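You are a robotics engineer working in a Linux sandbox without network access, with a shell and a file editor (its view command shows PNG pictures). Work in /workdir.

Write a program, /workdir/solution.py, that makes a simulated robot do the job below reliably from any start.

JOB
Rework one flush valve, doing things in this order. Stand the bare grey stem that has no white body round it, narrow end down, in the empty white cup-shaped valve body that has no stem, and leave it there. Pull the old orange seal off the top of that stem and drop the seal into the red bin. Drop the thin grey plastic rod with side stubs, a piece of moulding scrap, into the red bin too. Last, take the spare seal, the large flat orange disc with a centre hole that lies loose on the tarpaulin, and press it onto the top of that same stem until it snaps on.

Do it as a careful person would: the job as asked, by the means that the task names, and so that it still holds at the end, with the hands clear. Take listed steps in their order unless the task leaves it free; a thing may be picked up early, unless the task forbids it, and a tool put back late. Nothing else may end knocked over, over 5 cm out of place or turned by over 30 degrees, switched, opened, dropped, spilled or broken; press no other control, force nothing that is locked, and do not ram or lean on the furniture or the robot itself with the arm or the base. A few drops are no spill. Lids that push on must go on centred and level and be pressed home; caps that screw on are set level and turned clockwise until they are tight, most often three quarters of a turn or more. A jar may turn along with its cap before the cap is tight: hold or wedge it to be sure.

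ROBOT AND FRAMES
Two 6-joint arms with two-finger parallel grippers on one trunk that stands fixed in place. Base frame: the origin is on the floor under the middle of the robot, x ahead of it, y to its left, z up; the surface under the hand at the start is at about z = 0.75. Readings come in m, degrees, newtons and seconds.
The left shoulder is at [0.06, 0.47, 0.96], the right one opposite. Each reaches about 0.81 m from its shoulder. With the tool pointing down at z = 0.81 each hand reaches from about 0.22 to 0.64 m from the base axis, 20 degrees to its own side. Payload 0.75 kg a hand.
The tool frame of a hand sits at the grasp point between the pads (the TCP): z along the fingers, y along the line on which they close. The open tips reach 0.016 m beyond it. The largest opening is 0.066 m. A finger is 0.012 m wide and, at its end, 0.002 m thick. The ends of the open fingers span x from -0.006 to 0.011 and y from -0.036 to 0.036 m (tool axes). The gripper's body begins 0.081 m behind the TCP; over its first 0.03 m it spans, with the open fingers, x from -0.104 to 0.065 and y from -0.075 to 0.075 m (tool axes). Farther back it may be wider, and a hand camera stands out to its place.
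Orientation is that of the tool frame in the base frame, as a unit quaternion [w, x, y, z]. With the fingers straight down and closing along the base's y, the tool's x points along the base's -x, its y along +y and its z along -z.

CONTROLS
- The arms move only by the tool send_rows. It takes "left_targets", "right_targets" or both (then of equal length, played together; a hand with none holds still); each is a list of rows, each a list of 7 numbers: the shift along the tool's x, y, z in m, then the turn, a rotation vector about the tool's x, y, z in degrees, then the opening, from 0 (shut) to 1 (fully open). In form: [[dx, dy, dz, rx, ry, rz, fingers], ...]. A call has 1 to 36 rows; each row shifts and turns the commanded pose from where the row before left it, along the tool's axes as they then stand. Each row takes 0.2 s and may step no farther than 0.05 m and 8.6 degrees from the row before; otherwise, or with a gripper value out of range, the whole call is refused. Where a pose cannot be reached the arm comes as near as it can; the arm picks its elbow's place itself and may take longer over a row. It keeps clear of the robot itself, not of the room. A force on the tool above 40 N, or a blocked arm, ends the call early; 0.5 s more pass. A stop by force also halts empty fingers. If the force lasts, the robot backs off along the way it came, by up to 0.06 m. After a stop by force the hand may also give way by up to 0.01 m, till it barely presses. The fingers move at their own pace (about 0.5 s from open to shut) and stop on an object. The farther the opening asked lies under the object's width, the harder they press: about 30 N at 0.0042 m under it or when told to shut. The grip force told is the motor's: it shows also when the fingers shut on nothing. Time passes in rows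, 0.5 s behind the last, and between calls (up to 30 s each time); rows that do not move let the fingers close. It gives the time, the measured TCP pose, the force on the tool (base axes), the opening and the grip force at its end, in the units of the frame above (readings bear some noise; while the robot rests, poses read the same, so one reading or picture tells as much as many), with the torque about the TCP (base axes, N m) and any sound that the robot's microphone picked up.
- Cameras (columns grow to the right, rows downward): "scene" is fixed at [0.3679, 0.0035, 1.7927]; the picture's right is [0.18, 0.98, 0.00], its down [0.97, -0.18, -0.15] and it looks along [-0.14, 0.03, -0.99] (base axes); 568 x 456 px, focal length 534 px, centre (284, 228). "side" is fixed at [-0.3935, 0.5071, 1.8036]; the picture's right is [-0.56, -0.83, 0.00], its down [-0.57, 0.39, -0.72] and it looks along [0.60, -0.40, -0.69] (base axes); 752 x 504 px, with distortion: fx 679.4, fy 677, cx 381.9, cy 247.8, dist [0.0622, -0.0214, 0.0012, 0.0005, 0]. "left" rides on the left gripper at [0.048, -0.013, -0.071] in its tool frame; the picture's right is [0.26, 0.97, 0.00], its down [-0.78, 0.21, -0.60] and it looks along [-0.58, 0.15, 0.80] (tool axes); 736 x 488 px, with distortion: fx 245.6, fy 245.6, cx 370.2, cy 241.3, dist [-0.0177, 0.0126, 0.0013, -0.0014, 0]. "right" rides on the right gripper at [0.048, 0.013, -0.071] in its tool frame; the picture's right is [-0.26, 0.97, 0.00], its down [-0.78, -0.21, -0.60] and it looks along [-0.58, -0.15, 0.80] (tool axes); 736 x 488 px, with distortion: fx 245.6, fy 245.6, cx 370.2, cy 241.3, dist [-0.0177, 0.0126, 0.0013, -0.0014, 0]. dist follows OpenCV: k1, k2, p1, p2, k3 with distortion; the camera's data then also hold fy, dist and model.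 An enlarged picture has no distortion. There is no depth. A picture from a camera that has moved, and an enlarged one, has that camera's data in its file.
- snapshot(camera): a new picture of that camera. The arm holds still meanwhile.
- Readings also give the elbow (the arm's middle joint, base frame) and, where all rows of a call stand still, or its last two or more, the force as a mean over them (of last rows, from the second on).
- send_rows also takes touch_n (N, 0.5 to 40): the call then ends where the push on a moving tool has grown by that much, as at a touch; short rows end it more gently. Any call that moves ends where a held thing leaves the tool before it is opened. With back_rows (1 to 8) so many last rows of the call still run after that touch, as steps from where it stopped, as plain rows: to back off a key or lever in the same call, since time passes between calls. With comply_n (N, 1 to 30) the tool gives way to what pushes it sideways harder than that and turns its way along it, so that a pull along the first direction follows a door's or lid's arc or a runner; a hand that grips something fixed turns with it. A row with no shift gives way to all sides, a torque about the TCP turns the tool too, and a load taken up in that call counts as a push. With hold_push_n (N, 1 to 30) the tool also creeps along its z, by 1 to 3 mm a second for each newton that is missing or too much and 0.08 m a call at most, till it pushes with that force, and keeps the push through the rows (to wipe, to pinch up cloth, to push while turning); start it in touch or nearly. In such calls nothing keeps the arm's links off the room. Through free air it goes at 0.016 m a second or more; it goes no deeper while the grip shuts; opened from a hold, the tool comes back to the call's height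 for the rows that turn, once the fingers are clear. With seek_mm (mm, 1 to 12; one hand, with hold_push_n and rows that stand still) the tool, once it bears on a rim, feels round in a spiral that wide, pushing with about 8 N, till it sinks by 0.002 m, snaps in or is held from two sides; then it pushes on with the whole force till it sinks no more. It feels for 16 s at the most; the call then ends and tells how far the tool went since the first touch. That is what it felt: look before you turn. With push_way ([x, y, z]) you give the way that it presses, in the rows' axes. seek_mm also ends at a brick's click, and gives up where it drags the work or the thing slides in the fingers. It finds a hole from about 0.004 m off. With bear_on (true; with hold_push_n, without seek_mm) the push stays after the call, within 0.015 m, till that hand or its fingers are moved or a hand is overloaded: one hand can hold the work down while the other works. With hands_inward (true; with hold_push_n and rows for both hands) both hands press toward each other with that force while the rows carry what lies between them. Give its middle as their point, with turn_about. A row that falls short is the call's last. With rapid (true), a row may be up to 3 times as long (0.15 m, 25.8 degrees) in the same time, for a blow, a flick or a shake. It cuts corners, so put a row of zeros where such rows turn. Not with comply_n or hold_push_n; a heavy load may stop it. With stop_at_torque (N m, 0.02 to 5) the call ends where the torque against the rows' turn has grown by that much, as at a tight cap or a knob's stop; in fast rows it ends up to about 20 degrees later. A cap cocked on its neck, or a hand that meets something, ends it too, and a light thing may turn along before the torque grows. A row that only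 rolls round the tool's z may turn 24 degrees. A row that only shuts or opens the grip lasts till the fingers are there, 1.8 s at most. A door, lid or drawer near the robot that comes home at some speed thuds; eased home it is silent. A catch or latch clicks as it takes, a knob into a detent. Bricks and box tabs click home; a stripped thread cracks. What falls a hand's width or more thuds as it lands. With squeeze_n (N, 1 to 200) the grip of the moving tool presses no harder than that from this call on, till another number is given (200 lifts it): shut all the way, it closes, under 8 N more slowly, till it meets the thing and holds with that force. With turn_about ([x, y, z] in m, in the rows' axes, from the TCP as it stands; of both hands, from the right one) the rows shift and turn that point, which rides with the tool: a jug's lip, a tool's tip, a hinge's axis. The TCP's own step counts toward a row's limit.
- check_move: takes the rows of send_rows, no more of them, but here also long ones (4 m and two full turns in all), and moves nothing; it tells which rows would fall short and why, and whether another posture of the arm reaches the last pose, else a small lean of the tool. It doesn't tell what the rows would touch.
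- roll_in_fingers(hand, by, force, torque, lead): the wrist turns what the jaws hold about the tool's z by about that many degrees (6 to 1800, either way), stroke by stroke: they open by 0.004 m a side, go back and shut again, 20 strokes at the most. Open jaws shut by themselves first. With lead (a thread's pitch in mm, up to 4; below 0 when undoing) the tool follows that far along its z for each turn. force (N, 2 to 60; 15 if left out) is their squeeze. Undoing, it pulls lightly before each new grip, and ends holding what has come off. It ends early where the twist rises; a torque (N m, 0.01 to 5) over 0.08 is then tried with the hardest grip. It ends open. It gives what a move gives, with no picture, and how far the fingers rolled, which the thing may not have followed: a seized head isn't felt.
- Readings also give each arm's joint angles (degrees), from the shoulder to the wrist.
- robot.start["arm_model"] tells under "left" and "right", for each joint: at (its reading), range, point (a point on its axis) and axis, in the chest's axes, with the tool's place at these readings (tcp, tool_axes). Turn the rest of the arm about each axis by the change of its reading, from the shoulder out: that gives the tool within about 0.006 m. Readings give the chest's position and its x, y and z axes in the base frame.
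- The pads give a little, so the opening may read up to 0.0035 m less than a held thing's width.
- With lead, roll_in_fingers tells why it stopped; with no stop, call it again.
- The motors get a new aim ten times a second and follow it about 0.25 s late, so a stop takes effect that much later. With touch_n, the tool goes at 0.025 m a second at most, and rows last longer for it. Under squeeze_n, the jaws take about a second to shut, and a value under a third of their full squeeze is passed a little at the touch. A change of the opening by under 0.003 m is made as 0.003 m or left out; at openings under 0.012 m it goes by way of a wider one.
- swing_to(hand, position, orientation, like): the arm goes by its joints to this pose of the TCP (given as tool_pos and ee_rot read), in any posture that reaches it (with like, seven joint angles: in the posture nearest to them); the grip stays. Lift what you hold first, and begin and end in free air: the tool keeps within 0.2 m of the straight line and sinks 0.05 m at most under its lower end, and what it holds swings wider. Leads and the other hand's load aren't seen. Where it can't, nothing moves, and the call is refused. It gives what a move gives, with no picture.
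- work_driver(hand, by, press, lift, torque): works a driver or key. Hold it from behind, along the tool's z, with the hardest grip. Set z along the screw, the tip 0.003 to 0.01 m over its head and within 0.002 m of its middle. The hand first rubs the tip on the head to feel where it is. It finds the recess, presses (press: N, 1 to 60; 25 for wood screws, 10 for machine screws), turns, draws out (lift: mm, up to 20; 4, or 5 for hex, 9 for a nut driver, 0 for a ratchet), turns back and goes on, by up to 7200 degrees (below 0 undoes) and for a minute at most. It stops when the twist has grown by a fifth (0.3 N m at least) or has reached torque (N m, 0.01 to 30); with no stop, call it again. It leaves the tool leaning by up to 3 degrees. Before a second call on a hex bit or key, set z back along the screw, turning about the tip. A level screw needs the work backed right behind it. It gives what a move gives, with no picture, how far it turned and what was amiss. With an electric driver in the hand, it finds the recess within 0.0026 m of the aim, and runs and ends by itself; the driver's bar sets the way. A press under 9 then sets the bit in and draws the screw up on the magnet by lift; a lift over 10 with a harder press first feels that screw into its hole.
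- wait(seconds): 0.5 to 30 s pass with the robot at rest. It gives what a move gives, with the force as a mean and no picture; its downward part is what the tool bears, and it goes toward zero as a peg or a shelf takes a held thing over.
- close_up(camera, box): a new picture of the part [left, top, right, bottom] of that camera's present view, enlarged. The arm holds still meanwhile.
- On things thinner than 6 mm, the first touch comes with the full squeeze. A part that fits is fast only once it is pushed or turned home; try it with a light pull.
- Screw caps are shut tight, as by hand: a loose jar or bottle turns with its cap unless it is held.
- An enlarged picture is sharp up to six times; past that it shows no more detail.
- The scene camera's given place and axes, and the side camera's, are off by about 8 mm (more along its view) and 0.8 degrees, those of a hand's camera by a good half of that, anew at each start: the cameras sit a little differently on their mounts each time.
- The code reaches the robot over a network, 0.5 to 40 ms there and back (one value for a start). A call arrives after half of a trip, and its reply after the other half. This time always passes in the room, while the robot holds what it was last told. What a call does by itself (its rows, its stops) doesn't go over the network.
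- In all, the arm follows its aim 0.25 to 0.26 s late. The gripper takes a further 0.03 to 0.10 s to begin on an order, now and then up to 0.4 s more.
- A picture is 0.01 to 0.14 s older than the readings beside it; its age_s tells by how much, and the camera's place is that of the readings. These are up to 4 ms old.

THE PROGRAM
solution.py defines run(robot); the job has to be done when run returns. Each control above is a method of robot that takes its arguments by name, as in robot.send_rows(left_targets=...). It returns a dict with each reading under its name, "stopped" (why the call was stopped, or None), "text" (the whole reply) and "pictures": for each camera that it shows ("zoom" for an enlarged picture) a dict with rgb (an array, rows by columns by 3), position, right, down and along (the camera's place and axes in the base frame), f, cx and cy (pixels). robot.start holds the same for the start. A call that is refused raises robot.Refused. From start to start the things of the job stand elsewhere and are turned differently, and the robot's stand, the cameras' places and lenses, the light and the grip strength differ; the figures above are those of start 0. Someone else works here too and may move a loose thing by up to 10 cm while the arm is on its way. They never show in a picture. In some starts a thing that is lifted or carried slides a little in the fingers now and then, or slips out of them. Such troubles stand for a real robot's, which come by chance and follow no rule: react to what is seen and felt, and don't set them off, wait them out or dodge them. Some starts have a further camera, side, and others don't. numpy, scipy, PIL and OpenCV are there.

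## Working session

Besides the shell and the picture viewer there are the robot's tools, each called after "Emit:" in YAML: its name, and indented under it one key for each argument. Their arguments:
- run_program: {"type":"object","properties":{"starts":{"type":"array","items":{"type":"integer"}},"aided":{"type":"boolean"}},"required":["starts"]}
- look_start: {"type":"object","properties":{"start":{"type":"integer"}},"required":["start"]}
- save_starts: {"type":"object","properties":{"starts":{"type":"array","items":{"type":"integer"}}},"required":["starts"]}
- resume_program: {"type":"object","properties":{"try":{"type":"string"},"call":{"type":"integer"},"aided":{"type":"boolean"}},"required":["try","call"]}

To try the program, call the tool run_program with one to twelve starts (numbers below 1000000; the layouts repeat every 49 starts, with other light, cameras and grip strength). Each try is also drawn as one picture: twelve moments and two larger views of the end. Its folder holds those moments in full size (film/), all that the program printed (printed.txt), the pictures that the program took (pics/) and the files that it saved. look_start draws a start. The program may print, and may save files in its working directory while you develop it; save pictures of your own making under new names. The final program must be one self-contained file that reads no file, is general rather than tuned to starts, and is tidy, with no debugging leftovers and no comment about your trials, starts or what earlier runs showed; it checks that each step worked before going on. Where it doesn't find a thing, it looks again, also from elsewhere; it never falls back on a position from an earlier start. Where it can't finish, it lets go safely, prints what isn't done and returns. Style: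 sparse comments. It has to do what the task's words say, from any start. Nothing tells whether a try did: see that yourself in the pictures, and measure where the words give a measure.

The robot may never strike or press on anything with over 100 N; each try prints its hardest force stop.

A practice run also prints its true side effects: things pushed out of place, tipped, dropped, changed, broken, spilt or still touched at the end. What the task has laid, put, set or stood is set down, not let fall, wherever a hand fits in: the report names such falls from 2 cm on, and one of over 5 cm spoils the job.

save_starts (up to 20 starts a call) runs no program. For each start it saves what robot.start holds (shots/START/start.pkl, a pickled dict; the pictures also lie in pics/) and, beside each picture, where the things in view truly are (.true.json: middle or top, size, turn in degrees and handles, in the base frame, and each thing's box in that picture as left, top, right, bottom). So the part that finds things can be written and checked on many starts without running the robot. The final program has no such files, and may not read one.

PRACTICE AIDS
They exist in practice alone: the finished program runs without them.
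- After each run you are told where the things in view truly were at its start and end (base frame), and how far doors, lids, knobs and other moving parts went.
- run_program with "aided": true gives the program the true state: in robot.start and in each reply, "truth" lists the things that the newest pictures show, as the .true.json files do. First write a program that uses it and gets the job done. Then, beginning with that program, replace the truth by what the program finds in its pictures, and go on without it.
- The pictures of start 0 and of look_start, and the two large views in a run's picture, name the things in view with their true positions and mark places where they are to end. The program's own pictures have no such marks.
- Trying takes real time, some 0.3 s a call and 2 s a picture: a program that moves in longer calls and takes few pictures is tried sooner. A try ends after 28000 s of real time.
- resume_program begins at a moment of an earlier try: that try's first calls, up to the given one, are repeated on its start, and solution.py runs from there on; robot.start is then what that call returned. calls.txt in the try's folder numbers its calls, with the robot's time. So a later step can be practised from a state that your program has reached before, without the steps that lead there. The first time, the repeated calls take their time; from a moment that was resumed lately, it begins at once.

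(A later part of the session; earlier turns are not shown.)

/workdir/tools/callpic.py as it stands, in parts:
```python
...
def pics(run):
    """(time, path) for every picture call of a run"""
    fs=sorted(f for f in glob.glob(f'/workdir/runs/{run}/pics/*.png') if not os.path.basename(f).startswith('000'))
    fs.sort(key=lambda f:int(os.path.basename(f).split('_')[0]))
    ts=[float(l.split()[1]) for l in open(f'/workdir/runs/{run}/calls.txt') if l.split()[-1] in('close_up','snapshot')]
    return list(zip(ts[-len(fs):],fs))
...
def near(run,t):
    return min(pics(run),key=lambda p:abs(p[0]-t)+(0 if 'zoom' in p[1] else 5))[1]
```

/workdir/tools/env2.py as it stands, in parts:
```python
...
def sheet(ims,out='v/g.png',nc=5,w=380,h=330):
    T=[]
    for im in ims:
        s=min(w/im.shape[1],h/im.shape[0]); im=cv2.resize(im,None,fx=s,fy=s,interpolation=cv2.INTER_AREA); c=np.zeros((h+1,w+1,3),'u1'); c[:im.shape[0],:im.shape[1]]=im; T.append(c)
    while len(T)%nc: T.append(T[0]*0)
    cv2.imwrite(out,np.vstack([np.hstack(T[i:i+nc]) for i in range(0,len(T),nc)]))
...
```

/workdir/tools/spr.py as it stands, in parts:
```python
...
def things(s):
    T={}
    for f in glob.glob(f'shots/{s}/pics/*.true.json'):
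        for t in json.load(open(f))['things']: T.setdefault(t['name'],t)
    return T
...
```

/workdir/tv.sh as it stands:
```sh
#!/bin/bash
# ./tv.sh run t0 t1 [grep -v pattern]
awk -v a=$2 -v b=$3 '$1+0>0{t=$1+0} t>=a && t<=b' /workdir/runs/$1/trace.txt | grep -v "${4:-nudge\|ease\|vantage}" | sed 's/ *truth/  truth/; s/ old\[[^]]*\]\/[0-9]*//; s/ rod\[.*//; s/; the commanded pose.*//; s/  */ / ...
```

Emit:
run_program:
  starts: [1077,1073,1074,1048,1070,1031,1065,1071]

```text
start 1077: the program ran to its end; ended at 605 s after 673 calls; force stops 0; side effects: none; picture: runs/042_start1077/film.png
truly, at the start (base frame, m): pull-out valve stem middle [0.43, 0.08, 0.869], turned -90.0 degrees; take-apart flush valve middle [0.35, 0.22, 0.809], turned -90.0 degrees; orange seal middle [0.43, 0.08, 0.985], turned -90.0 degrees; reject bin middle [0.32, -0.17, 0.812], turned 0.0 degrees; plastic sprue middle [0.371, 0.004, 0.753], turned 164.0 degrees; spare seal middle [0.5, 0.2, 0.752], turned -90.0 degrees; rubber washer middle [0.507, -0.136, 0.778], turned 122.0 degrees; rubber washer middle [0.527, -0.113, 0.79], turned 25.0 degrees; rubber washer middle [0.514, -0.142, 0.778], turned 87.0 degrees; rubber washer middle [0.538, -0.104, 0.789], turned 144.0 degrees; rubber washer middle [0.521, -0.152, 0.779], turned 82.0 degrees; rubber washer middle [0.527, -0.16, 0.779], turned -179.0 degrees; rubber washer middle [0.536, -0.173, 0.778], turned -121.0 degrees; rubber washer middle [0.589, -0.134, 0.806], turned -51.0 degrees; rubber washer middle [0.548, -0.183, 0.776], turned -64.0 degrees; rubber washer middle [0.562, -0.139, 0.774], turned -118.0 degrees
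truly, at the end (base frame, m): pull-out valve stem middle [0.354, 0.218, 0.869], turned -83.0 degrees; take-apart flush valve middle [0.353, 0.219, 0.809], turned -95.0 degrees; orange seal middle [0.312, -0.139, 0.756], turned -108.0 degrees; reject bin middle [0.32, -0.17, 0.812], turned 0.0 degrees; plastic sprue middle [0.302, -0.129, 0.761], turned 118.0 degrees; spare seal middle [0.354, 0.218, 0.985], turned -145.0 degrees; finished flush valve middle [0.428, 0.627, 0.809], turned -170.0 degrees; valve stem middle [0.423, 0.621, 0.807], slid to 0.0015 (shut 0.0, open -0.032); rubber washer middle [0.43, 0.744, 0.87], turned -111.0 degrees; valve base middle [0.433, 0.743, 0.872], turned -111.0 degrees; valve base middle [0.547, -0.347, 0.784], turned 131.0 degrees; valve base middle [0.482, 0.698, 0.837], turned -170.0 degrees; rubber washer middle [0.48, 0.695, 0.836], turned -170.0 degrees
truly, parts that move: valve stem slides from 0 (shut) to -32 (open) mm: 1.5 at the start, -2.3 to 1.5 on the way, 1.5 at the end
Trouble: the sprue is not where it was.
Trouble: the sprue is not where it was.
Trouble: the sprue is not where it was.
Trouble: the sprue is not where it was.
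Trouble: the sprue is not where it was.
Trouble: the sprue has moved.
Done.
Done.

start 1073: the program ran to its end; ended at 406 s after 482 calls; force stops 0; side effects: none; picture: runs/042_start1073/film.png
truly, at the start (base frame, m): pull-out valve stem middle [0.43, 0.13, 0.869], turned -90.0 degrees; take-apart flush valve middle [0.35, 0.27, 0.809], turned -90.0 degrees; orange seal middle [0.43, 0.13, 0.985], turned -90.0 degrees; reject bin middle [0.32, -0.12, 0.812], turned 0.0 degrees; plastic sprue middle [0.312, 0.066, 0.753], turned -172.0 degrees; rubber washer middle [0.527, -0.063, 0.79], turned 25.0 degrees; spare seal middle [0.5, 0.25, 0.752], turned -90.0 degrees; rubber washer middle [0.507, -0.086, 0.778], turned 122.0 degrees; rubber washer middle [0.514, -0.092, 0.778], turned 87.0 degrees; rubber washer middle [0.538, -0.054, 0.789], turned 144.0 degrees; rubber washer middle [0.521, -0.102, 0.779], turned 82.0 degrees; rubber washer middle [0.527, -0.11, 0.779], turned -179.0 degrees; rubber washer middle [0.536, -0.123, 0.778], turned -121.0 degrees; rubber washer middle [0.589, -0.084, 0.806], turned -51.0 degrees; rubber washer middle [0.548, -0.133, 0.776], turned -64.0 degrees; rubber washer middle [0.562, -0.089, 0.774], turned -118.0 degrees
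truly, at the end (base frame, m): pull-out valve stem middle [0.353, 0.267, 0.869], turned -82.0 degrees; take-apart flush valve middle [0.353, 0.267, 0.809], turned -93.0 degrees; orange seal middle [0.313, -0.08, 0.756], turned -104.0 degrees; reject bin middle [0.32, -0.12, 0.812], turned 0.0 degrees; plastic sprue middle [0.276, -0.019, 0.757], turned 156.0 degrees; spare seal middle [0.353, 0.267, 0.985], turned -114.0 degrees; finished flush valve middle [0.428, 0.677, 0.809], turned -170.0 degrees; valve stem middle [0.423, 0.671, 0.807], slid to 0.0015 (shut 0.0, open -0.032)
truly, parts that move: valve stem slides from 0 (shut) to -32 (open) mm: 1.5 at the start, 0.4 to 1.5 on the way, 1.5 at the end
Trouble: the stem is not where it was.
Done.
Done.

start 1074: the program ran to its end; ended at 387 s after 462 calls; force stops 0; side effects: none; picture: runs/042_start1074/film.png
truly, at the start (base frame, m): pull-out valve stem middle [0.43, 0.13, 0.869], turned -90.0 degrees; take-apart flush valve middle [0.35, 0.27, 0.809], turned -90.0 degrees; orange seal middle [0.43, 0.13, 0.985], turned -90.0 degrees; reject bin middle [0.32, -0.12, 0.812], turned 0.0 degrees; plastic sprue middle [0.304, 0.07, 0.753], turned 123.0 degrees; spare seal middle [0.5, 0.25, 0.752], turned -90.0 degrees
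truly, at the end (base frame, m): pull-out valve stem middle [0.348, 0.269, 0.869], turned -85.0 degrees; take-apart flush valve middle [0.348, 0.269, 0.809], turned -96.0 degrees; orange seal middle [0.318, -0.086, 0.756], turned -106.0 degrees; reject bin middle [0.32, -0.12, 0.812], turned 0.0 degrees; plastic sprue middle [0.409, -0.071, 0.757], turned -89.0 degrees; spare seal middle [0.348, 0.269, 0.985], turned -101.0 degrees; finished flush valve middle [0.428, 0.677, 0.809], turned -170.0 degrees; valve stem middle [0.423, 0.671, 0.807], slid to 0.0015 (shut 0.0, open -0.032)
truly, parts that move: valve stem slides from 0 (shut) to -32 (open) mm: 1.5 at the start, 0.4 to 1.5 on the way, 1.5 at the end
Done.
Done.

start 1048: the program ran to its end; ended at 320 s after 370 calls; force stops 1, the hardest at 40 N; side effects: none; picture: runs/042_start1048/film.png
truly, at the start (base frame, m): pull-out valve stem middle [0.43, 0.08, 0.869], turned -90.0 degrees; take-apart flush valve middle [0.35, 0.22, 0.809], turned -90.0 degrees; orange seal middle [0.43, 0.08, 0.985], turned -90.0 degrees; reject bin middle [0.32, -0.17, 0.812], turned 0.0 degrees; plastic sprue middle [0.357, 0.024, 0.753], turned 172.0 degrees; spare seal middle [0.5, 0.2, 0.752], turned -90.0 degrees; rubber washer middle [0.507, -0.136, 0.778], turned 122.0 degrees; rubber washer middle [0.527, -0.113, 0.79], turned 25.0 degrees; rubber washer middle [0.514, -0.142, 0.778], turned 87.0 degrees; rubber washer middle [0.538, -0.104, 0.789], turned 144.0 degrees; rubber washer middle [0.521, -0.152, 0.779], turned 82.0 degrees; rubber washer middle [0.527, -0.16, 0.779], turned -179.0 degrees; rubber washer middle [0.536, -0.173, 0.778], turned -121.0 degrees; rubber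 washer middle [0.589, -0.134, 0.806], turned -51.0 degrees; rubber washer middle [0.548, -0.183, 0.776], turned -64.0 degrees; rubber washer middle [0.562, -0.139, 0.774], turned -118.0 degrees
truly, at the end (base frame, m): pull-out valve stem middle [0.352, 0.227, 0.869], turned -80.0 degrees; take-apart flush valve middle [0.353, 0.226, 0.809], turned -91.0 degrees; orange seal middle [0.316, -0.164, 0.756], turned -104.0 degrees; reject bin middle [0.32, -0.17, 0.813], turned 0.0 degrees; plastic sprue middle [0.352, 0.011, 0.753], turned 137.0 degrees; spare seal middle [0.5, 0.2, 0.752], turned -90.0 degrees; valve base middle [0.547, -0.347, 0.784], turned 131.0 degrees; rubber washer middle [0.527, -0.113, 0.79], turned 25.0 degrees
truly, parts that move: valve stem slides from 0 (shut) to -32 (open) mm: 1.5 at the start, 1.5 to 1.5 on the way, 1.5 at the end
 the left arm was stopped: stopped in row 1 (left hand): the force on the tool passed its limit at 40 N (the readings are from after the stop); the commanded pose is now the measured one.
Trouble: the left arm falls short.
Trouble: the left arm falls short.
Trouble: the left arm falls short.
Trouble: the left arm falls short.
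Trouble: the left arm falls short.
Trouble: the left arm falls short.
Trouble: the left arm falls short.
Trouble: the left arm falls short.
Trouble: the left arm falls short.
Trouble: the left arm falls short.
Trouble: the left arm falls short.
Trouble: the left arm falls short.
Trouble: the left arm falls short.
Trouble: the left arm falls short.
Trouble: the left arm falls short.
Not done: dropping the sprue into the bin; pressing the spare seal on; taking the hands away.
Not done: dropping the sprue into the bin; pressing the spare seal on; taking the hands away.

start 1070: the program ran to its end; ended at 519 s after 627 calls; force stops 0; side effects: none; picture: runs/042_start1070/film.png
truly, at the start (base frame, m): pull-out valve stem middle [0.43, 0.08, 0.869], turned -90.0 degrees; take-apart flush valve middle [0.35, 0.22, 0.809], turned -90.0 degrees; orange seal middle [0.43, 0.08, 0.985], turned -90.0 degrees; reject bin middle [0.32, -0.17, 0.812], turned 0.0 degrees; plastic sprue middle [0.297, 0.023, 0.753], turned 140.0 degrees; rubber washer middle [0.527, -0.113, 0.79], turned 25.0 degrees; rubber washer middle [0.507, -0.136, 0.778], turned 122.0 degrees; rubber washer middle [0.538, -0.105, 0.789], turned 144.0 degrees; rubber washer middle [0.514, -0.142, 0.778], turned 87.0 degrees; spare seal middle [0.5, 0.2, 0.752], turned -90.0 degrees; rubber washer middle [0.521, -0.152, 0.779], turned 82.0 degrees; rubber washer middle [0.527, -0.161, 0.779], turned -179.0 degrees; rubber washer middle [0.536, -0.173, 0.778], turned -121.0 degrees; rubber washer middle [0.589, -0.134, 0.806], turned -51.0 degrees; rubber washer middle [0.562, -0.139, 0.774], turned -118.0 degrees; rubber washer middle [0.548, -0.183, 0.776], turned -64.0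 degrees
truly, at the end (base frame, m): pull-out valve stem middle [0.346, 0.222, 0.869], turned -83.0 degrees; take-apart flush valve middle [0.346, 0.222, 0.809], turned -94.0 degrees; orange seal middle [0.294, -0.129, 0.756], turned -107.0 degrees; reject bin middle [0.32, -0.17, 0.812], turned 0.0 degrees; plastic sprue middle [0.299, -0.121, 0.761], turned 104.0 degrees; spare seal middle [0.346, 0.222, 0.985], turned -163.0 degrees; finished flush valve middle [0.428, 0.627, 0.809], turned -170.0 degrees; valve stem middle [0.423, 0.621, 0.807], slid to 0.0015 (shut 0.0, open -0.032); rubber washer middle [0.43, 0.744, 0.87], turned -111.0 degrees; valve base middle [0.433, 0.742, 0.872], turned -111.0 degrees; valve base middle [0.547, -0.347, 0.784], turned 131.0 degrees; valve base middle [0.482, 0.697, 0.837], turned -170.0 degrees; rubber washer middle [0.48, 0.694, 0.836], turned -170.0 degrees
truly, parts that move: valve stem slides from 0 (shut) to -32 (open) mm: 1.5 at the start, 0.4 to 1.5 on the way, 1.5 at the end
Done.
Done.

start 1031: the program ran to its end; ended at 378 s after 431 calls; force stops 0; side effects: open valve was pushed out of place; picture: runs/042_start1031/film.png
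truly, at the start (base frame, m): pull-out valve stem middle [0.43, 0.13, 0.869], turned -90.0 degrees; take-apart flush valve middle [0.35, 0.27, 0.809], turned -90.0 degrees; orange seal middle [0.43, 0.13, 0.985], turned -90.0 degrees; reject bin middle [0.32, -0.12, 0.812], turned 0.0 degrees; plastic sprue middle [0.288, 0.199, 0.753], turned 179.0 degrees; rubber washer middle [0.507, -0.086, 0.778], turned 122.0 degrees; rubber washer middle [0.527, -0.063, 0.79], turned 25.0 degrees; rubber washer middle [0.514, -0.092, 0.778], turned 87.0 degrees; rubber washer middle [0.538, -0.054, 0.789], turned 144.0 degrees; rubber washer middle [0.521, -0.102, 0.779], turned 82.0 degrees; rubber washer middle [0.527, -0.11, 0.779], turned -179.0 degrees; rubber washer middle [0.536, -0.123, 0.778], turned -121.0 degrees; rubber washer middle [0.589, -0.084, 0.806], turned -51.0 degrees; rubber washer middle [0.548, -0.133, 0.776], turned -64.0 degrees; rubber washer middle [0.562, -0.089, 0.774], turned -118.0 degrees; rubber washer middle [0.577, -0.1, 0.771], turned -98.0 degrees
truly, at the end (base frame, m): pull-out valve stem middle [0.278, 0.357, 0.78], turned 36.0 degrees; take-apart flush valve middle [0.291, 0.326, 0.785], turned -135.0 degrees; orange seal middle [0.304, -0.077, 0.756], turned -109.0 degrees; reject bin middle [0.32, -0.12, 0.813], turned 0.0 degrees; plastic sprue middle [0.288, 0.199, 0.753], turned 179.0 degrees; finished flush valve middle [0.428, 0.677, 0.809], turned -170.0 degrees; valve stem middle [0.423, 0.671, 0.807], slid to 0.0015 (shut 0.0, open -0.032)
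truly, parts that move: valve stem slides from 0 (shut) to -32 (open) mm: 1.5 at the start, -2.3 to 1.5 on the way, 1.5 at the end
Trouble: the bare stem can't be found.
Trouble: the bare stem can't be found.
Trouble: the bare stem can't be found.
Trouble: the bare stem can't be found.
Trouble: the bare stem can't be found.
Trouble: the bare stem can't be found.
Trouble: the bare stem can't be found.
Trouble: the bare stem can't be found.
Not done: sliding the valve back to its place; dropping the sprue into the bin; pressing the spare seal on.
Not done: sliding the valve back to its place; dropping the sprue into the bin; pressing the spare seal on.

start 1065: the program ran to its end; ended at 434 s after 512 calls; force stops 1, the hardest at 40 N; side effects: none; picture: runs/042_start1065/film.png
truly, at the start (base frame, m): pull-out valve stem middle [0.43, 0.08, 0.869], turned -90.0 degrees; take-apart flush valve middle [0.35, 0.22, 0.809], turned -90.0 degrees; orange seal middle [0.43, 0.08, 0.985], turned -90.0 degrees; reject bin middle [0.32, -0.17, 0.812], turned 0.0 degrees; plastic sprue middle [0.357, 0.139, 0.753], turned 170.0 degrees; rubber washer middle [0.527, -0.113, 0.79], turned 25.0 degrees; rubber washer middle [0.507, -0.136, 0.778], turned 122.0 degrees; rubber washer middle [0.538, -0.105, 0.789], turned 144.0 degrees; rubber washer middle [0.514, -0.142, 0.778], turned 87.0 degrees; rubber washer middle [0.521, -0.152, 0.779], turned 82.0 degrees; rubber washer middle [0.527, -0.161, 0.779], turned -179.0 degrees; rubber washer middle [0.536, -0.173, 0.778], turned -121.0 degrees; spare seal middle [0.5, 0.2, 0.752], turned -90.0 degrees; rubber washer middle [0.589, -0.134, 0.806], turned -51.0 degrees; rubber washer middle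 [0.562, -0.139, 0.774], turned -118.0 degrees; rubber washer middle [0.548, -0.183, 0.776], turned -64.0 degrees
truly, at the end (base frame, m): pull-out valve stem middle [0.351, 0.22, 0.869], turned -85.0 degrees; take-apart flush valve middle [0.351, 0.219, 0.809], turned -96.0 degrees; orange seal middle [0.309, -0.14, 0.756], turned -109.0 degrees; reject bin middle [0.32, -0.17, 0.812], turned 0.0 degrees; plastic sprue middle [0.268, -0.182, 0.757], turned 81.0 degrees; spare seal middle [0.351, 0.22, 0.985], turned -144.0 degrees; finished flush valve middle [0.428, 0.627, 0.809], turned -170.0 degrees; valve stem middle [0.423, 0.621, 0.807], slid to 0.0015 (shut 0.0, open -0.032); rubber washer middle [0.43, 0.744, 0.87], turned -111.0 degrees; valve base middle [0.433, 0.742, 0.872], turned -111.0 degrees; valve base middle [0.482, 0.697, 0.837], turned -170.0 degrees; valve base middle [0.547, -0.347, 0.784], turned 131.0 degrees
truly, parts that move: valve stem slides from 0 (shut) to -32 (open) mm: 1.5 at the start, 0.4 to 1.5 on the way, 1.5 at the end
Trouble: the left arm was stopped: stopped in row 1 (left hand): the force on the tool passed its limit at 40 N (the readings are from after the stop); the commanded pose is now the measured one.
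Done.
Done.

start 1071: the program ran to its end; ended at 409 s after 496 calls; force stops 0; side effects: none; picture: runs/042_start1071/film.png
truly, at the start (base frame, m): pull-out valve stem middle [0.43, 0.08, 0.869], turned -90.0 degrees; take-apart flush valve middle [0.35, 0.22, 0.809], turned -90.0 degrees; orange seal middle [0.43, 0.08, 0.985], turned -90.0 degrees; reject bin middle [0.32, -0.17, 0.812], turned 0.0 degrees; plastic sprue middle [0.339, 0.13, 0.753], turned -143.0 degrees; rubber washer middle [0.527, -0.113, 0.79], turned 25.0 degrees; rubber washer middle [0.507, -0.136, 0.778], turned 122.0 degrees; rubber washer middle [0.538, -0.105, 0.789], turned 144.0 degrees; spare seal middle [0.5, 0.2, 0.752], turned -90.0 degrees; rubber washer middle [0.514, -0.142, 0.778], turned 87.0 degrees; rubber washer middle [0.521, -0.152, 0.779], turned 82.0 degrees; rubber washer middle [0.527, -0.161, 0.779], turned -179.0 degrees; rubber washer middle [0.536, -0.173, 0.778], turned -121.0 degrees; rubber washer middle [0.589, -0.134, 0.806], turned -51.0 degrees; rubber washer middle [0.562, -0.139, 0.774], turned -118.0 degrees; rubber washer middle [0.548, -0.183, 0.776], turned -64.0 degrees
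truly, at the end (base frame, m): pull-out valve stem middle [0.355, 0.222, 0.869], turned -84.0 degrees; take-apart flush valve middle [0.355, 0.223, 0.809], turned -95.0 degrees; orange seal middle [0.313, -0.148, 0.756], turned -107.0 degrees; reject bin middle [0.32, -0.17, 0.812], turned 0.0 degrees; plastic sprue middle [0.408, -0.201, 0.757], turned -87.0 degrees; spare seal middle [0.355, 0.222, 0.985], turned -159.0 degrees; finished flush valve middle [0.428, 0.627, 0.809], turned -170.0 degrees; valve stem middle [0.423, 0.621, 0.807], slid to 0.0015 (shut 0.0, open -0.032); rubber washer middle [0.43, 0.744, 0.87], turned -111.0 degrees; valve base middle [0.433, 0.742, 0.872], turned -111.0 degrees; valve base middle [0.482, 0.697, 0.837], turned -170.0 degrees; valve base middle [0.547, -0.347, 0.784], turned 131.0 degrees
truly, parts that move: valve stem slides from 0 (shut) to -32 (open) mm: 1.5 at the start, 0.4 to 1.5 on the way, 1.5 at the end
Done.
Done.
```

```bash
cd /workdir; grep -n "^==" runs/042_start1031/trace.txt; ./tv.sh 042_start1031 150 262 | head -70
```

```text
7:== prepare done at call 10, 11 s
37:== stand_stem done at call 86, 68 s
79:== pull_seal done at call 218, 174 s
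82:== bin_seal done at call 225, 187 s
 153.2 TEXT call 199 heard: pop
 155.7 L track [0.4165 0.1678 1.0185] err [ 0.6 -0.4 -2.8] off [ 0.1 -1.9 15.9] F [ 0. 2.5 -10.3]
 161.8 R fingers 1 0.0658 [0.4036 0.1693 0.9403] F [1.3 3.7 0.8]
 171.7 R swing [ 0.2611 -0.099 1.0805] [61.5, -5.6, 0.0, 96.8, 0.1, 61.3, -0.1]
== pull_seal done at call 218, 174 s
 182.6 TEXT call 222 heard: thud
 182.6 L fingers 1 0.066 [ 0.3042 -0.0803 0.9425] F [ 1.8 -5.7 1.8]
== bin_seal done at call 225, 187 s
 190.2 L locate FLANGE [0.418 0.1695 0.9628] d [2.4 3.8 0.4] n [ 1.9 -0.5] fit 0.88
 190.2 L locate CUP [0.4206 0.1696 0.8692] d [2.6 0.1 0.4] n [0. 0.] fit 0.44
 191.5 L locate FLANGE [0.4178 0.1707 0.9633] d [-0.2 1.1 0.5] n [-0.1 0.2] fit 0.90
 198.4 L track [0.4132 0.1741 1.0131] err [-0.9 0.8 -0.9] off [ 6.4 0.6 -14.4] F [-14.4 11. -7.5]
 198.4 L locate FLANGE [0.4157 0.1689 0.9637] d [-2.1 -1.7 0.4] n [ 0.1 -1. ] fit 0.85
 205.8 L track [0.4143 0.17 0.9909] err [ 1. -0.8 -0.4] off [ -0.3 3.4 -18.5] F [ 5.6 -4.1 6.1]
 205.8 L locate FLANGE [0.4149 0.1693 0.9635] d [-0.8 0.3 -0.2] n [0.2 0.1] fit 0.76
 209.0 L track [0.4162 0.1683 0.9719] err [-1. -0.7 -0.6] off [ 2.9 5.6 -22.1] F [ 1.9 -3.9 7. ]
 210.5 L fingers 0 0.0575 [0.416 0.167 0.9709] F [-3.2 1.1 4.6]
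 212.7 L track [0.416 0.167 0.9739] err [-0.6 1.8 0. ] off [ 3.7 0.8 -15.7] F [-14.6 12.7 -4.8]
 230.8 L track [0.354 0.2751 0.9739] err [ 0.4 -0. 0.3] off [ 0.4 5.2 -4.2] F [10.4 -8. -0.7]
 237.3 L bear at [ 0.4 0.2 -0.6] free 4 F [-6.9 4.5 7.3] off [ 0.7 3.1 -18.6]
 239.3 TEXT call 294 heard: thud
 239.3 L fingers 1 0.066 [0.3539 0.2745 0.9684] F [-5.7 5. -1.2]
 243.2 L track [0.3507 0.2771 1.0031] err [1. 0.8 0.3] off [2. 0.7 0.2] F [ 1.8 0.7 -10. ]
 243.2 L let go
 245.0 L locate FLANGE NONE [0.3566 0.2759 0.9628]
 258.3 L glance bare stemNone
Trouble: the bare stem can't be found.
 259.6 L fingers 1 0.066 [0.2935 0.555 1.164 ] F [-7.3 -4.3 -8.8]
 259.6 L recovered at call 316 load None
```

```bash
cd /workdir && ls runs/042_start1031/film | tr '\n' ' '; python3 - <<'E'
from tools.env2 import *
from tools.callpic import pics
P=[(t,f) for t,f in pics('042_start1031') if 185<t<250]
print([(t,f[-13:]) for t,f in P])
fl=sorted(glob.glob('runs/042_start1031/film/*'))
sheet([cv2.imread(f) for t,f in P if 'zoom' in f][:4]+[cv2.imread(f) for f in fl[6:9]]+[cv2.imread(P[-1][1])],nc=4,w=400,h=330)
E
```

```text
00_0s.png 01_22s.png 02_45s.png 03_70s.png 04_91s.png 05_114s.png 06_143s.png 07_178s.png 08_208s.png 09_264s.png 10_323s.png 11_378s.png [(187.4, '252_scene.png'), (190.2, '/254_zoom.png'), (190.4, '/255_zoom.png'), (191.6, '/257_zoom.png'), (198.4, '/267_zoom.png'), (205.8, '/278_zoom.png'), (245.0, '/334_zoom.png'), (246.6, '336_scene.png'), (246.9, '/337_side.png'), (249.6, '/339_left.png')]
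```

View /workdir/v/g.png

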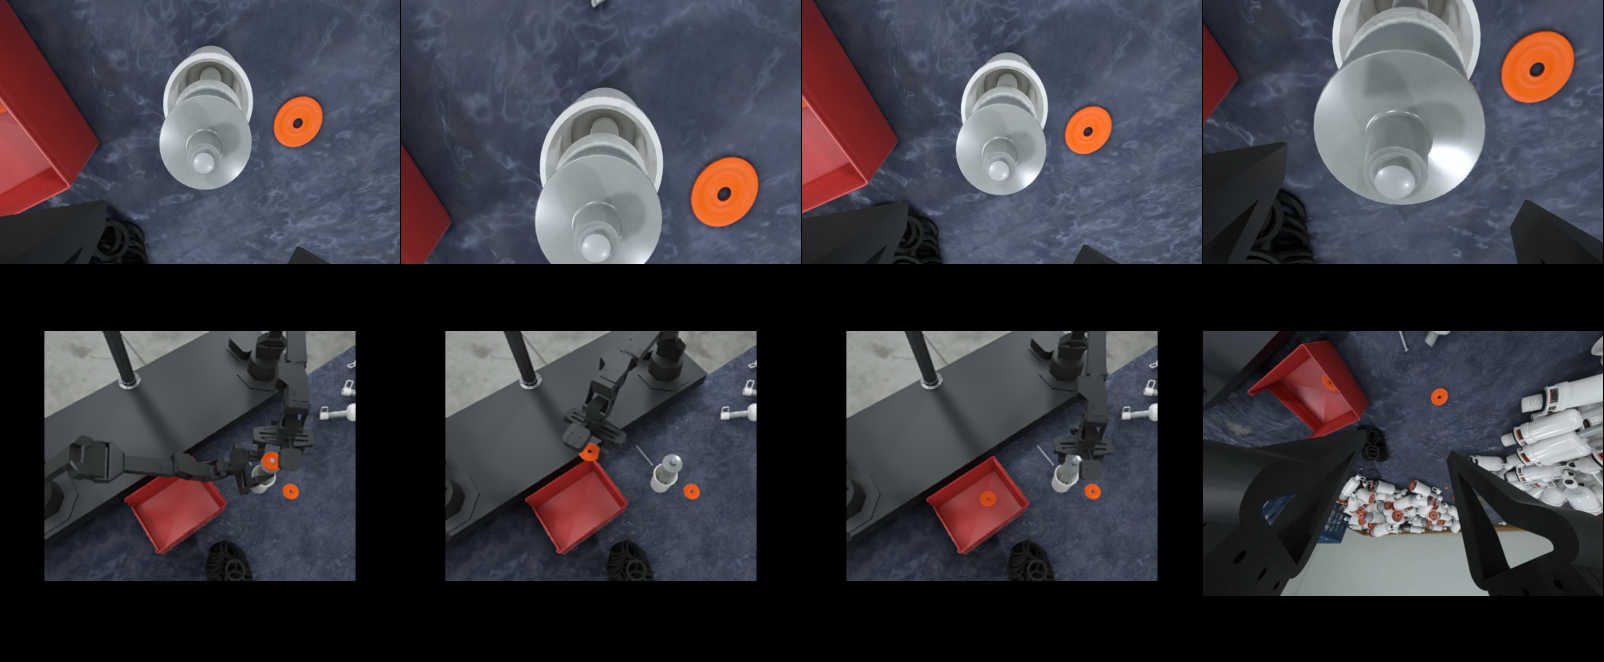

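```bash
cd /workdir && grep -n "^==" runs/042_start1048/trace.txt | tr '\n' ' '; ./tv.sh 042_start1048 235 300 | head -30; echo; grep -n "^==" runs/042_start1065/trace.txt | tr '\n' ' '; grep -B12 -A6 "^Trouble" runs/042_start1065/trace.txt | cut -c1-170 | sed 's/  */ /g'
```

```text
7:== prepare done at call 10, 12 s 35:== stand_stem done at call 116, 96 s 77:== pull_seal done at call 230, 188 s 80:== bin_seal done at call 237, 202 s 99:== slide_home done at call 283, 235 s  235.1 L locate FLANGE [0.3577 0.2251 0.9626] d [ 5.1 -1.5 0.2] n [-0.3 -0.3] fit 0.93
 235.1 L locate CUP [0.3615 0.2239 0.8682] d [ 3.8 -1.2 -0.3] n [0. 0.] fit 0.40
== slide_home done at call 283, 235 s
 237.3 L glance bin[ 0.322 -0.1929 0.75 ]
 237.3 L glance sprue[ 0.3597 -0.0014 0.753 ]
 237.3 L glance bare stem[0.3507 0.2036 0.962 ]
 241.2 L sprue [0.371 0.0189 0.7605] d [11.3 20.3 7.5] len 0.1009 ang 2.4
 241.2 L grasp clear 0.011 cost 0.83 gap 0.037 z [ 0.3473 -0.2924 -0.891 ] y [-0.644 -0.765 0. ] entry [-100. 0. 274.8]
 259.0 L track [0.3251 0.0253 0.8452] err [-0.1 0.9 -0.1] off [ -1.8 8.5 -26.9] F [ 0.2 -2.8 5.9]
 259.0 L sprue [0.3575 0.0174 0.7571] d [-13.5 -1.4 -3.5] len 0.0970 ang 1.6
 261.9 L track [0.332 0.0239 0.8043] err [-0.5 -0.8 1.4] off [ -0.2 5.4 -23.6] F [-7.2 13. 5. ]
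 261.9 L sprue [0.3562 0.0183 0.7562] d [-1.3 0.9 -0.9] len 0.0983 ang 0.1
 264.4 L track [0.3307 0.0247 0.7864] err [ 0.4 0.2 -1.4] off [ -4.4 10.8 -25.2] F [ 3.1 -5.8 4.5]
 269.4 L bear at [ 0.2 -2.3 -1.6] free 4.9 F [-6.8 11.8 11.4] off [ -3. 11.3 -26.4]
 271.5 TEXT call 321 stops so far: 1, the hardest at 40 N
 271.5 TEXT call 321 stopped in row 1 (left hand): the force on the tool passed its limit at 40 N (the readings are from after the stop)
Trouble: the left arm was stopped: stopped in row 1 (left hand): the force on the tool passed its limit at 40 N (the readings are from after the stop)
 273.2 L fingers 1 0.066 [0.331 0.0222 0.7673] F [-1.3 4.1 0.1]
 276.5 L track [0.331 0.0222 0.7973] err [ 0.9 -0.4 0.2] off [ 2.5 -7.2 18. ] F [-0.6 3.6 -9.6]
 288.6 L track [0.2455 0.0253 1.04 ] err [ 1.1 -1.3 0.7] off [-1.3 0.2 16.1] F [ 0. -0.1 -9.7]
 289.9 L fingers 1 0.066 [0.2459 0.0239 1.0426] F [-0.8 2.7 -8.7]
 289.9 L recovered at call 340 load None
Trouble: the left arm falls short.
 292.7 L fingers 1 0.066 [0.2525 0.0842 1.0649] F [ 3.4 -13. 2.2]
 292.7 L recovered at call 342 load None
Trouble: the left arm falls short.
 294.7 L fingers 1 0.066 [0.2523 0.0853 1.0648] F [ 3.9 -11.5 1.6]
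 294.7 L recovered at call 344 load None
Trouble: the left arm falls short.
 296.8 L fingers 1 0.066 [0.2522 0.0856 1.0648] F [ 3.7 -12. 1. ]

7:== prepare done at call 10, 11 s 37:== stand_stem done at call 81, 71 s 79:== pull_seal done at call 200, 167 s 82:== bin_seal done at call 207, 181 s 101:== slide_home done at call 258, 219 s 142:== bin_sprue done at call 384, 334 s 195:== fit_spare done at call 511, 432 s  221.0 L glance bare stem[0.3588 0.2214 0.962 ]
 225.1 L sprue [0.3648 0.1306 0.7556] d [ 7.8 -8.8 2.6] len 0.0996 ang 3.8
 225.1 L grasp clear 0.009 cost 0.53 gap 0.037 z [-0.2049 0.2313 -0.9511] y [0.7484 0.6632 0. ] entry [-50. 0. 274.2]
 238.0 L track [0.3579 0.1269 0.8458] err [ 0.1 -1.7 0.1] off [ -2.2 11.1 -24.4] F [ 1.5 -3. 4.7]
 238.0 L sprue [0.3606 0.1352 0.7542] d [-4.3 4.6 -1.3] len 0.0982 ang 0.6
 241.0 L track [0.3638 0.1315 0.802 ] err [ 0.5 -0.3 -0.4] off [ -2.9 14. -23.6] F [ 2.6 -3.8 5. ]
 241.0 L sprue [0.3599 0.1375 0.7554] d [-0.6 2.3 1.2] len 0.0999 ang 0.1
 242.4 L track [0.3632 0.1338 0.7862] err [ 1. -0.5 0.5] off [ -4.2 14. -23.1] F [ 2.3 -5.4 5.7]
 249.1 L bear at [ 0.4 -0.6 -1.9] free 5.7 F [-12.7 14.8 11.2] off [ -4.9 13.4 -27.3]
 253.4 L ease [0.3611 0.1355 0.7672] F [ 0.9 -1.2 -1.3]
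 254.4 TEXT call 302 stops so far: 1, the hardest at 40 N
 254.4 TEXT call 302 stopped in row 1 (left hand): the force on the tool passed its limit at 40 N (the readings are from after the stop); the commanded pose is now the 
Trouble: the left arm was stopped: stopped in row 1 (left hand): the force on the tool passed its limit at 40 N (the readings are from after the stop); the commanded pose
 254.4 L ease [0.3612 0.1351 0.7689] F [-3. 3.9 0.4]
 256.2 L fingers 1 0.0657 [0.3611 0.1391 0.7668] F [ 12.9 -12. 0.3]
 256.2 L ease [0.3611 0.1391 0.7668] F [ 12.9 -12. 0.3]
 259.5 L track [0.3611 0.1391 0.7968] err [ 0. -1.7 -0.1] off [ 4.5 -2.1 12.8] F [ 14. -16.1 -8.7]
 271.6 L track [0.3181 0.1269 1.04 ] err [ 0.1 -0.5 5.1] off [-0.2 -2.4 10.1] F [-4.6 7.2 -9.2]
 272.9 L fingers 1 0.066 [0.318 0.1265 1.0462] F [-3.7 5.6 -9.1]
```

```bash
cd /workdir && grep -B6 -A6 "^Trouble" runs/042_start1073/trace.txt | cut -c1-150 | sed 's/  */ /g'; echo; awk '/== slide_home/,/== bin_sprue/' runs/042_start1077/trace.txt | grep -v "ease\|recovered\|fingers 1" | cut -c1-170 | sed 's/  */ /g' | head -50
```

```text
 102.5 L track [0.324 0.202 1.0281] err [-0.5 -0.1 0.9] off [0.1 0.6 9.8] F [ 0.9 -2.4 -7.6]
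 102.5 L let go
 104.3 L locate SEAL [0.3283 0.2013 0.9855] d [0.3 1.4 0.5] n [0.6 0.3] fit 1.00
 104.3 L locate CUP [0.3305 0.2018 0.8697] d [2.3 0.5 1.2] n [0. 0.] fit 0.57
 109.9 R swing [0.2724 0.0624 0.9749] [68.3, 21.3, 0.0, 113.9, 0.1, -36.5, -0.2]
 110.8 R locate SEAL_FROM_BELOW [0.3156 0.2429 0.988 ] d [-12.7 41.6 2.5] n [-2.3 -0.1] fit 0.57
Trouble: the stem is not where it was.
 110.8 L ease [0.3227 0.2054 1.0763] F [-6. 6.1 -3.9]
 112.6 L fingers 1 0.066 [0.3228 0.2053 1.0764] F [-6.3 4.6 -3. ]
 112.6 R ease [0.2857 0.0967 0.958 ] F [ -5.5 -12.4 3.4]
 113.9 R fingers 1 0.0658 [0.2859 0.0969 0.9581] F [ -4.9 -10.4 2.7]
 123.1 R swing [ 0.2185 -0.0788 1.0813] [67.9, -5.6, 0.0, 96.7, 0.1, 61.4, -0.2]
 125.8 L recovered at call 150 load None

== slide_home done at call 244, 210 s
 212.7 L glance bin[ 0.3249 -0.1679 0.75 ]
 212.7 L glance sprue[0.3798 0.0077 0.753 ]
 212.7 L glance bare stem[0.3624 0.2224 0.962 ]
 216.4 L sprue [ 0.3823 -0.0017 0.764 ] d [ 2.5 -9.4 11. ] len 0.1018 ang 3.3
 216.4 L grasp clear 0.013 cost 1.25 gap 0.050 z [ 0.1597 -0.425 -0.891 ] y [0.9361 0.3518 0. ] entry [ 0. 0. 272.1]
 228.8 L track [ 0.4005 -0.0066 0.8479] err [0.9 0.2 0.4] off [-1.2 5.9 -4. ] F [ 2.3 -3.4 7.4]
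Trouble: the sprue is not where it was.
 233.2 L track [ 0.4011 -0.006 0.8776] err [ 0.8 -0.8 -1. ] off [ 4.3 1.6 26.8] F [-1.6 -0.1 -8.6]
 241.7 L track [ 0.4005 -0.0066 1.04 ] err [0.6 0.2 4.2] off [-0.3 5.9 17.2] F [-6.6 8.2 -9.5]
 246.6 L glance bin[ 0.3248 -0.1679 0.75 ]
 246.6 L glance sprue[0.3797 0.0076 0.753 ]
 246.6 L glance bare stem[0.3625 0.2224 0.962 ]
 250.3 L sprue [ 0.3817 -0.0025 0.7625] d [ 2. -10.1 9.5] len 0.1016 ang 3.3
 250.3 L grasp clear 0.013 cost 1.25 gap 0.050 z [ 0.1586 -0.4254 -0.891 ] y [0.937 0.3493 0. ] entry [ 0. 0. 272.1]
 263.0 L track [ 0.3999 -0.0074 0.8479] err [-0.7 -0.2 -1.7] off [ 1.5 5.8 -4. ] F [ 2.1 -3.6 6.5]
Trouble: the sprue is not where it was.
 267.2 L track [ 0.3988 -0.0069 0.875 ] err [ 2. -1.1 -0.6] off [ 3.3 1.5 26.1] F [ 0.8 -1.3 -8.1]
 275.6 L track [ 0.3999 -0.0074 1.04 ] err [0.4 0.1 7.1] off [-1.8 5.1 19.5] F [-4.7 6.2 -9.1]
 280.1 L glance bin[ 0.3184 -0.1764 0.75 ]
 280.1 L glance sprue[ 0.3698 -0.0009 0.753 ]
 280.1 L glance bare stem[0.3625 0.2224 0.962 ]
 283.8 L sprue [ 0.3817 -0.0033 0.7644] d [11.8 -2.4 11.4] len 0.1021 ang 1.2
 283.8 L grasp clear 0.013 cost 1.25 gap 0.050 z [ 0.172 -0.4202 -0.891 ] y [0.9255 0.3788 0. ] entry [ 0. 0. 272.1]
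 296.2 L track [ 0.4 -0.0076 0.8479] err [ 1.2 -0.5 0.9] off [ 0.7 5.7 -4.7] F [ 1.9 -3.1 5.7]
Trouble: the sprue is not where it was.
 300.4 L track [ 0.4012 -0.0081 0.8788] err [ 1.8 -1.9 5.2] off [-0. 0.7 21.6] F [ 15.9 -19.1 -1.8]
 308.1 L track [ 0.4 -0.0076 1.04 ] err [0.4 0.3 5.9] off [-3.3 4.2 20. ] F [-3. 4. -9.1]
 311.5 L glance bin[ 0.3162 -0.1683 0.75 ]
 312.4 L glance sprue[ 0.3779 -0.0005 0.753 ]
 314.4 L glance bare stem[0.3625 0.2224 0.962 ]
 317.8 L sprue [ 0.3814 -0.0023 0.7647] d [ 3.6 -1.8 11.7] len 0.1022 ang 0.1
 317.8 L grasp clear 0.011 cost 1.94 gap 0.066 z [ 0.0675 -0.449 -0.891 ] y [0.9889 0.1486 0. ] entry [ 0. 0. 272.1]
 330.7 L track [ 0.4132 -0.0117 0.8479] err [-0.7 0.1 0.4] off [ 1.7 6.2 -4.9] F [ 2.7 -4.4 5.6]
Trouble: the sprue is not where it was.
 335.1 L track [ 0.4125 -0.0116 0.8783] err [ 2.9 -1.3 4.3] off [ 0.4 1.6 22. ] F [ 18. -20.6 -0.8]
 344.4 L track [ 0.4132 -0.0117 1.04 ] err [-1.5 0.6 -1.4] off [-0.3 3.5 0.8] F [-19.8 22.8 -12.2]
 348.6 L glance bin[ 0.3326 -0.1811 0.75 ]
 349.4 L glance sprue[ 0.3912 -0.01 0.753 ]
 352.0 L glance bare stem[0.3625 0.2224 0.962 ]
 355.4 L sprue [ 0.3827 -0.0024 0.764 ] d [-8.4 7.6 11. ] len 0.1018 ang 0.5
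 355.4 L grasp clear 0.012 cost 1.94 gap 0.066 z [ 0.0679 -0.4489 -0.891 ] y [0.9887 0.1497 0. ] entry [-25. 43.3 272.1]
 367.3 L track [ 0.4093 -0.0028 0.8479] err [0.9 0.2 0.2] off [2.8 1.1 2.2] F [-11. 14.6 3.1]
Trouble: the sprue is not where it was.
 370.9 L track [ 0.4102 -0.0026 0.8781] err [ 0.3 -0.2 -0.4] off [ 6.2 1.8 28.5] F [ 0.2 0.8 -8.7]
 379.2 L track [0.3895 0.0315 1.04 ] err [ 0. 0.4 -2.2] off [ 0.6 5.9 25.9] F [-0.5 -1.5 -8.8]
 386.4 L glance bin[ 0.3136 -0.1785 0.75 ]
 394.9 L glance sprue[0.3797 0.0076 0.753 ]
 394.9 L glance bare stem[0.3625 0.2224 0.962 ]
 398.6 L sprue [ 0.3814 -0.0028 0.7632] d [ 1.7 -10.4 10.2] len 0.1018 ang 1.2
```

```bash
cd /workdir && python3 - <<'E'
from tools.env2 import *
from tools.callpic import pics,near
F=[near('042_start1077',t) for t in (216.4,228.8,330.7)]+[near('042_start1048',261.9),near('042_start1065',241.0)]
P=[(t,f) for t,f in pics('042_start1065') if 255<t<330 and 'zoom' in f]
print(P); F+=[P[0][1]]
print(F)
sheet([cv2.imread(f) for f in F],nc=3,w=500,h=400)
E
awk '/== slide_home/,/== bin_sprue/' runs/042_start1077/trace.txt | grep -v "ease\|recovered\|fingers 1\|glance" | cut -c1-170 | sed 's/  */ /g' | tail -22
```

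```text
[(278.5, '/workdir/runs/042_start1065/pics/360_zoom.png'), (290.3, '/workdir/runs/042_start1065/pics/374_zoom.png'), (293.2, '/workdir/runs/042_start1065/pics/379_zoom.png')]
['/workdir/runs/042_start1077/pics/279_zoom.png', '/workdir/runs/042_start1077/pics/293_zoom.png', '/workdir/runs/042_start1077/pics/401_zoom.png', '/workdir/runs/042_start1048/pics/341_zoom.png', '/workdir/runs/042_start1065/pics/314_zoom.png', '/workdir/runs/042_start1065/pics/360_zoom.png']
 379.2 L track [0.3895 0.0315 1.04 ] err [ 0. 0.4 -2.2] off [ 0.6 5.9 25.9] F [-0.5 -1.5 -8.8]
 398.6 L sprue [ 0.3814 -0.0028 0.7632] d [ 1.7 -10.4 10.2] len 0.1018 ang 1.2
 398.6 L grasp clear 0.018 cost 0.83 gap 0.037 z [ 0.2762 -0.3603 -0.891 ] y [0.7937 0.6083 0. ] entry [ 0. 0. 272.1]
 408.8 L track [0.3612 0.0047 0.8479] err [ 0.3 -1.9 0.6] off [ -2.1 8.8 -24.4] F [ 1.5 -3.5 5.6]
 408.8 L sprue [0.3826 0.0001 0.7632] d [1.1 3. 0. ] len 0.0877 ang 3.5
 411.1 L track [0.3623 0.0077 0.8131] err [ 0.9 -1.1 0.2] off [ -5.2 9.7 -24.4] F [ 2.5 -3.1 6. ]
Trouble: the sprue has moved.
 415.4 L track [0.3624 0.007 0.842 ] err [ 0.9 -1.8 1.8] off [-1. 1.9 3.3] F [ 3.9 -7.3 -7.3]
 424.0 L track [0.3612 0.0047 1.04 ] err [ 0.5 1. -3.4] off [-0.3 -1.3 4.7] F [ 1. -0.1 -9.6]
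 437.7 L sprue [ 0.3819 -0.0024 0.7628] d [ 2.2 -10.1 9.8] len 0.1016 ang 3.3
 437.7 L grasp clear 0.011 cost 0.70 gap 0.037 z [ 0.2633 -0.3698 -0.891 ] y [0.8146 0.5801 0. ] entry [ 0. 0. 272.1]
 450.1 L track [ 0.3808 -0.0009 0.8479] err [ 0.6 -0.4 -0.3] off [ -4.1 7.1 -24.1] F [ 1.8 -3.8 5.7]
 450.1 L sprue [0.3836 0.0019 0.7628] d [ 1.7 4.3 -0. ] len 0.0702 ang 1.6
 452.5 L track [0.3825 0.0034 0.8127] err [ 0.1 -0.8 0.6] off [ -3.7 10.2 -24.3] F [ 1.6 -4.6 5.9]
 452.5 L sprue [0.3837 0.0022 0.7628] d [ 0.1 0.3 -0. ] len 0.0782 ang 0.7
 454.0 L track [0.3826 0.0037 0.7957] err [ 1.3 0.7 -0.1] off [ -6.5 9.1 -24.4] F [ 3. -2.8 5.3]
 463.1 L bear at [ -0.7 1.6 -10.5] free 6.3 F [-13.6 20.3 13.8] off [ -3.8 7.5 -26. ]
 467.5 L fingers 0 0.005 [0.3814 0.0047 0.7681] F [ 4.1 -6.5 0.8]
 471.0 L track [0.3814 0.0047 0.7981] err [-1.6 1. -1.9] off [0.8 1.3 3.9] F [ 0.7 -0.2 -9.9]
 483.2 L track [ 0.3808 -0.0009 1.04 ] err [-1.3 0.3 3.5] off [ 2. -0.8 0. ] F [-2.4 3.2 -9.2]
 491.5 TEXT call 530 heard: thud
== bin_sprue done at call 533, 497 s
```

View /workdir/v/g.png

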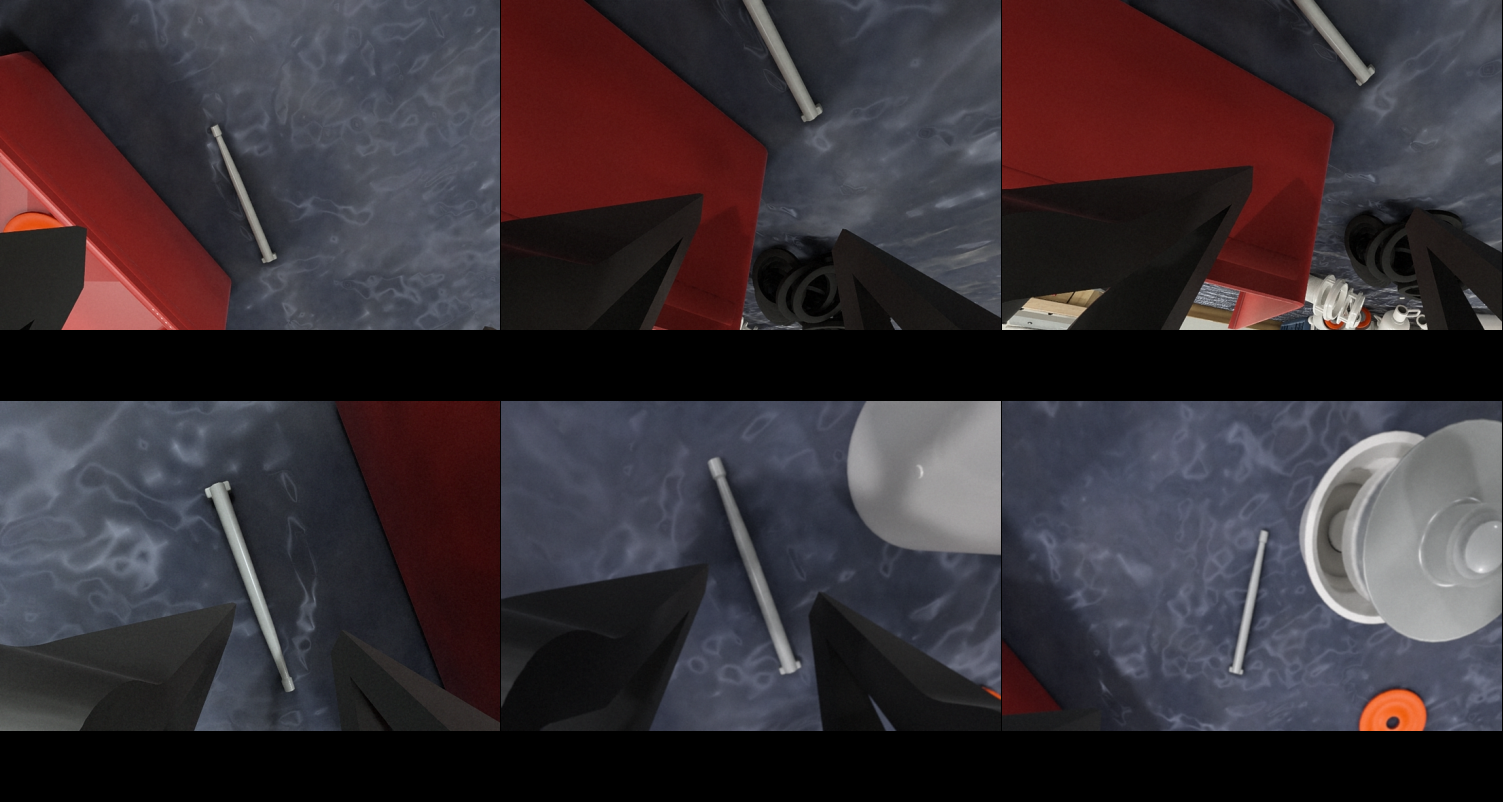

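```bash
cd /workdir && cat tools/spr.py | head -30; ls tools; python3 - <<'E'
from tools.env2 import *
t=things(5); print(type(t)); print({k:v for k,v in t.items() if k in('plastic sprue','reject bin','take-apart flush valve')} if isinstance(t,dict) else t[:3])
E
```

```text
import json,glob,numpy as np
def things(s):
    T={}
    for f in glob.glob(f'shots/{s}/pics/*.true.json'):
        for t in json.load(open(f))['things']: T.setdefault(t['name'],t)
    return T
if __name__=='__main__':
  for s in range(49):
    T=things(s)
    if 'plastic sprue' not in T: print(s,'none'); continue
    p=np.array(T['plastic sprue']['centre'][:2]); y=T['plastic sprue']['yaw']; b=np.array(T['reject bin']['centre'][:2]); c=np.array(T['take-apart flush valve']['centre'][:2]); st=np.array(T['pull-out valve stem']['centre'][:2])
    db=np.linalg.norm(np.maximum(abs(p-b)-[.1,.13],0))
    print(s,'spr',p,int(y),'bin %.0f cup %.0f stem %.0f  L %.2f R %.2f'%(db*1e3,np.linalg.norm(p-c)*1e3,np.linalg.norm(p-st)*1e3,np.linalg.norm(p-[.06,.47]),np.linalg.norm(p-[.06,-.47])),'cup',c)
a4.py
callpic.py
ed.py
env.py
env2.py
fing_fit.py
grid.py
layouts.py
mont.py
names.py
spr.py
t_fl.py
t_peg.py
t_plan.py
t_plan2.py
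t_plan3.py
t_round.py
t_spr.py
<class 'dict'>
{'take-apart flush valve': {'name': 'take-apart flush valve', 'centre': [0.35, 0.27, 0.809], 'size': [0.078, 0.078, 0.118], 'yaw': -90.0, 'tilt': 0, 'foot_top_z': [0.75, 0.868], 'box': [310, 396, 382, 505]}, 'reject bin': {'name': 'reject bin', 'centre': [0.32, -0.12, 0.812], 'size': [0.2, 0.26, 0.125], 'yaw': 0.0, 'tilt': 0, 'foot_top_z': [0.75, 0.875], 'handles': [[0.32, -0.247, 0.815]], 'box': [315, 205, 450, 349]}, 'plastic sprue': {'name': 'plastic sprue', 'centre': [0.311, 0.034, 0.753], 'size': [0.099, 0.011, 0.007], 'yaw': 177.0, 'tilt': 0, 'foot_top_z': [0.749, 0.757], 'box': [355, 354, 420, 361]}}
```

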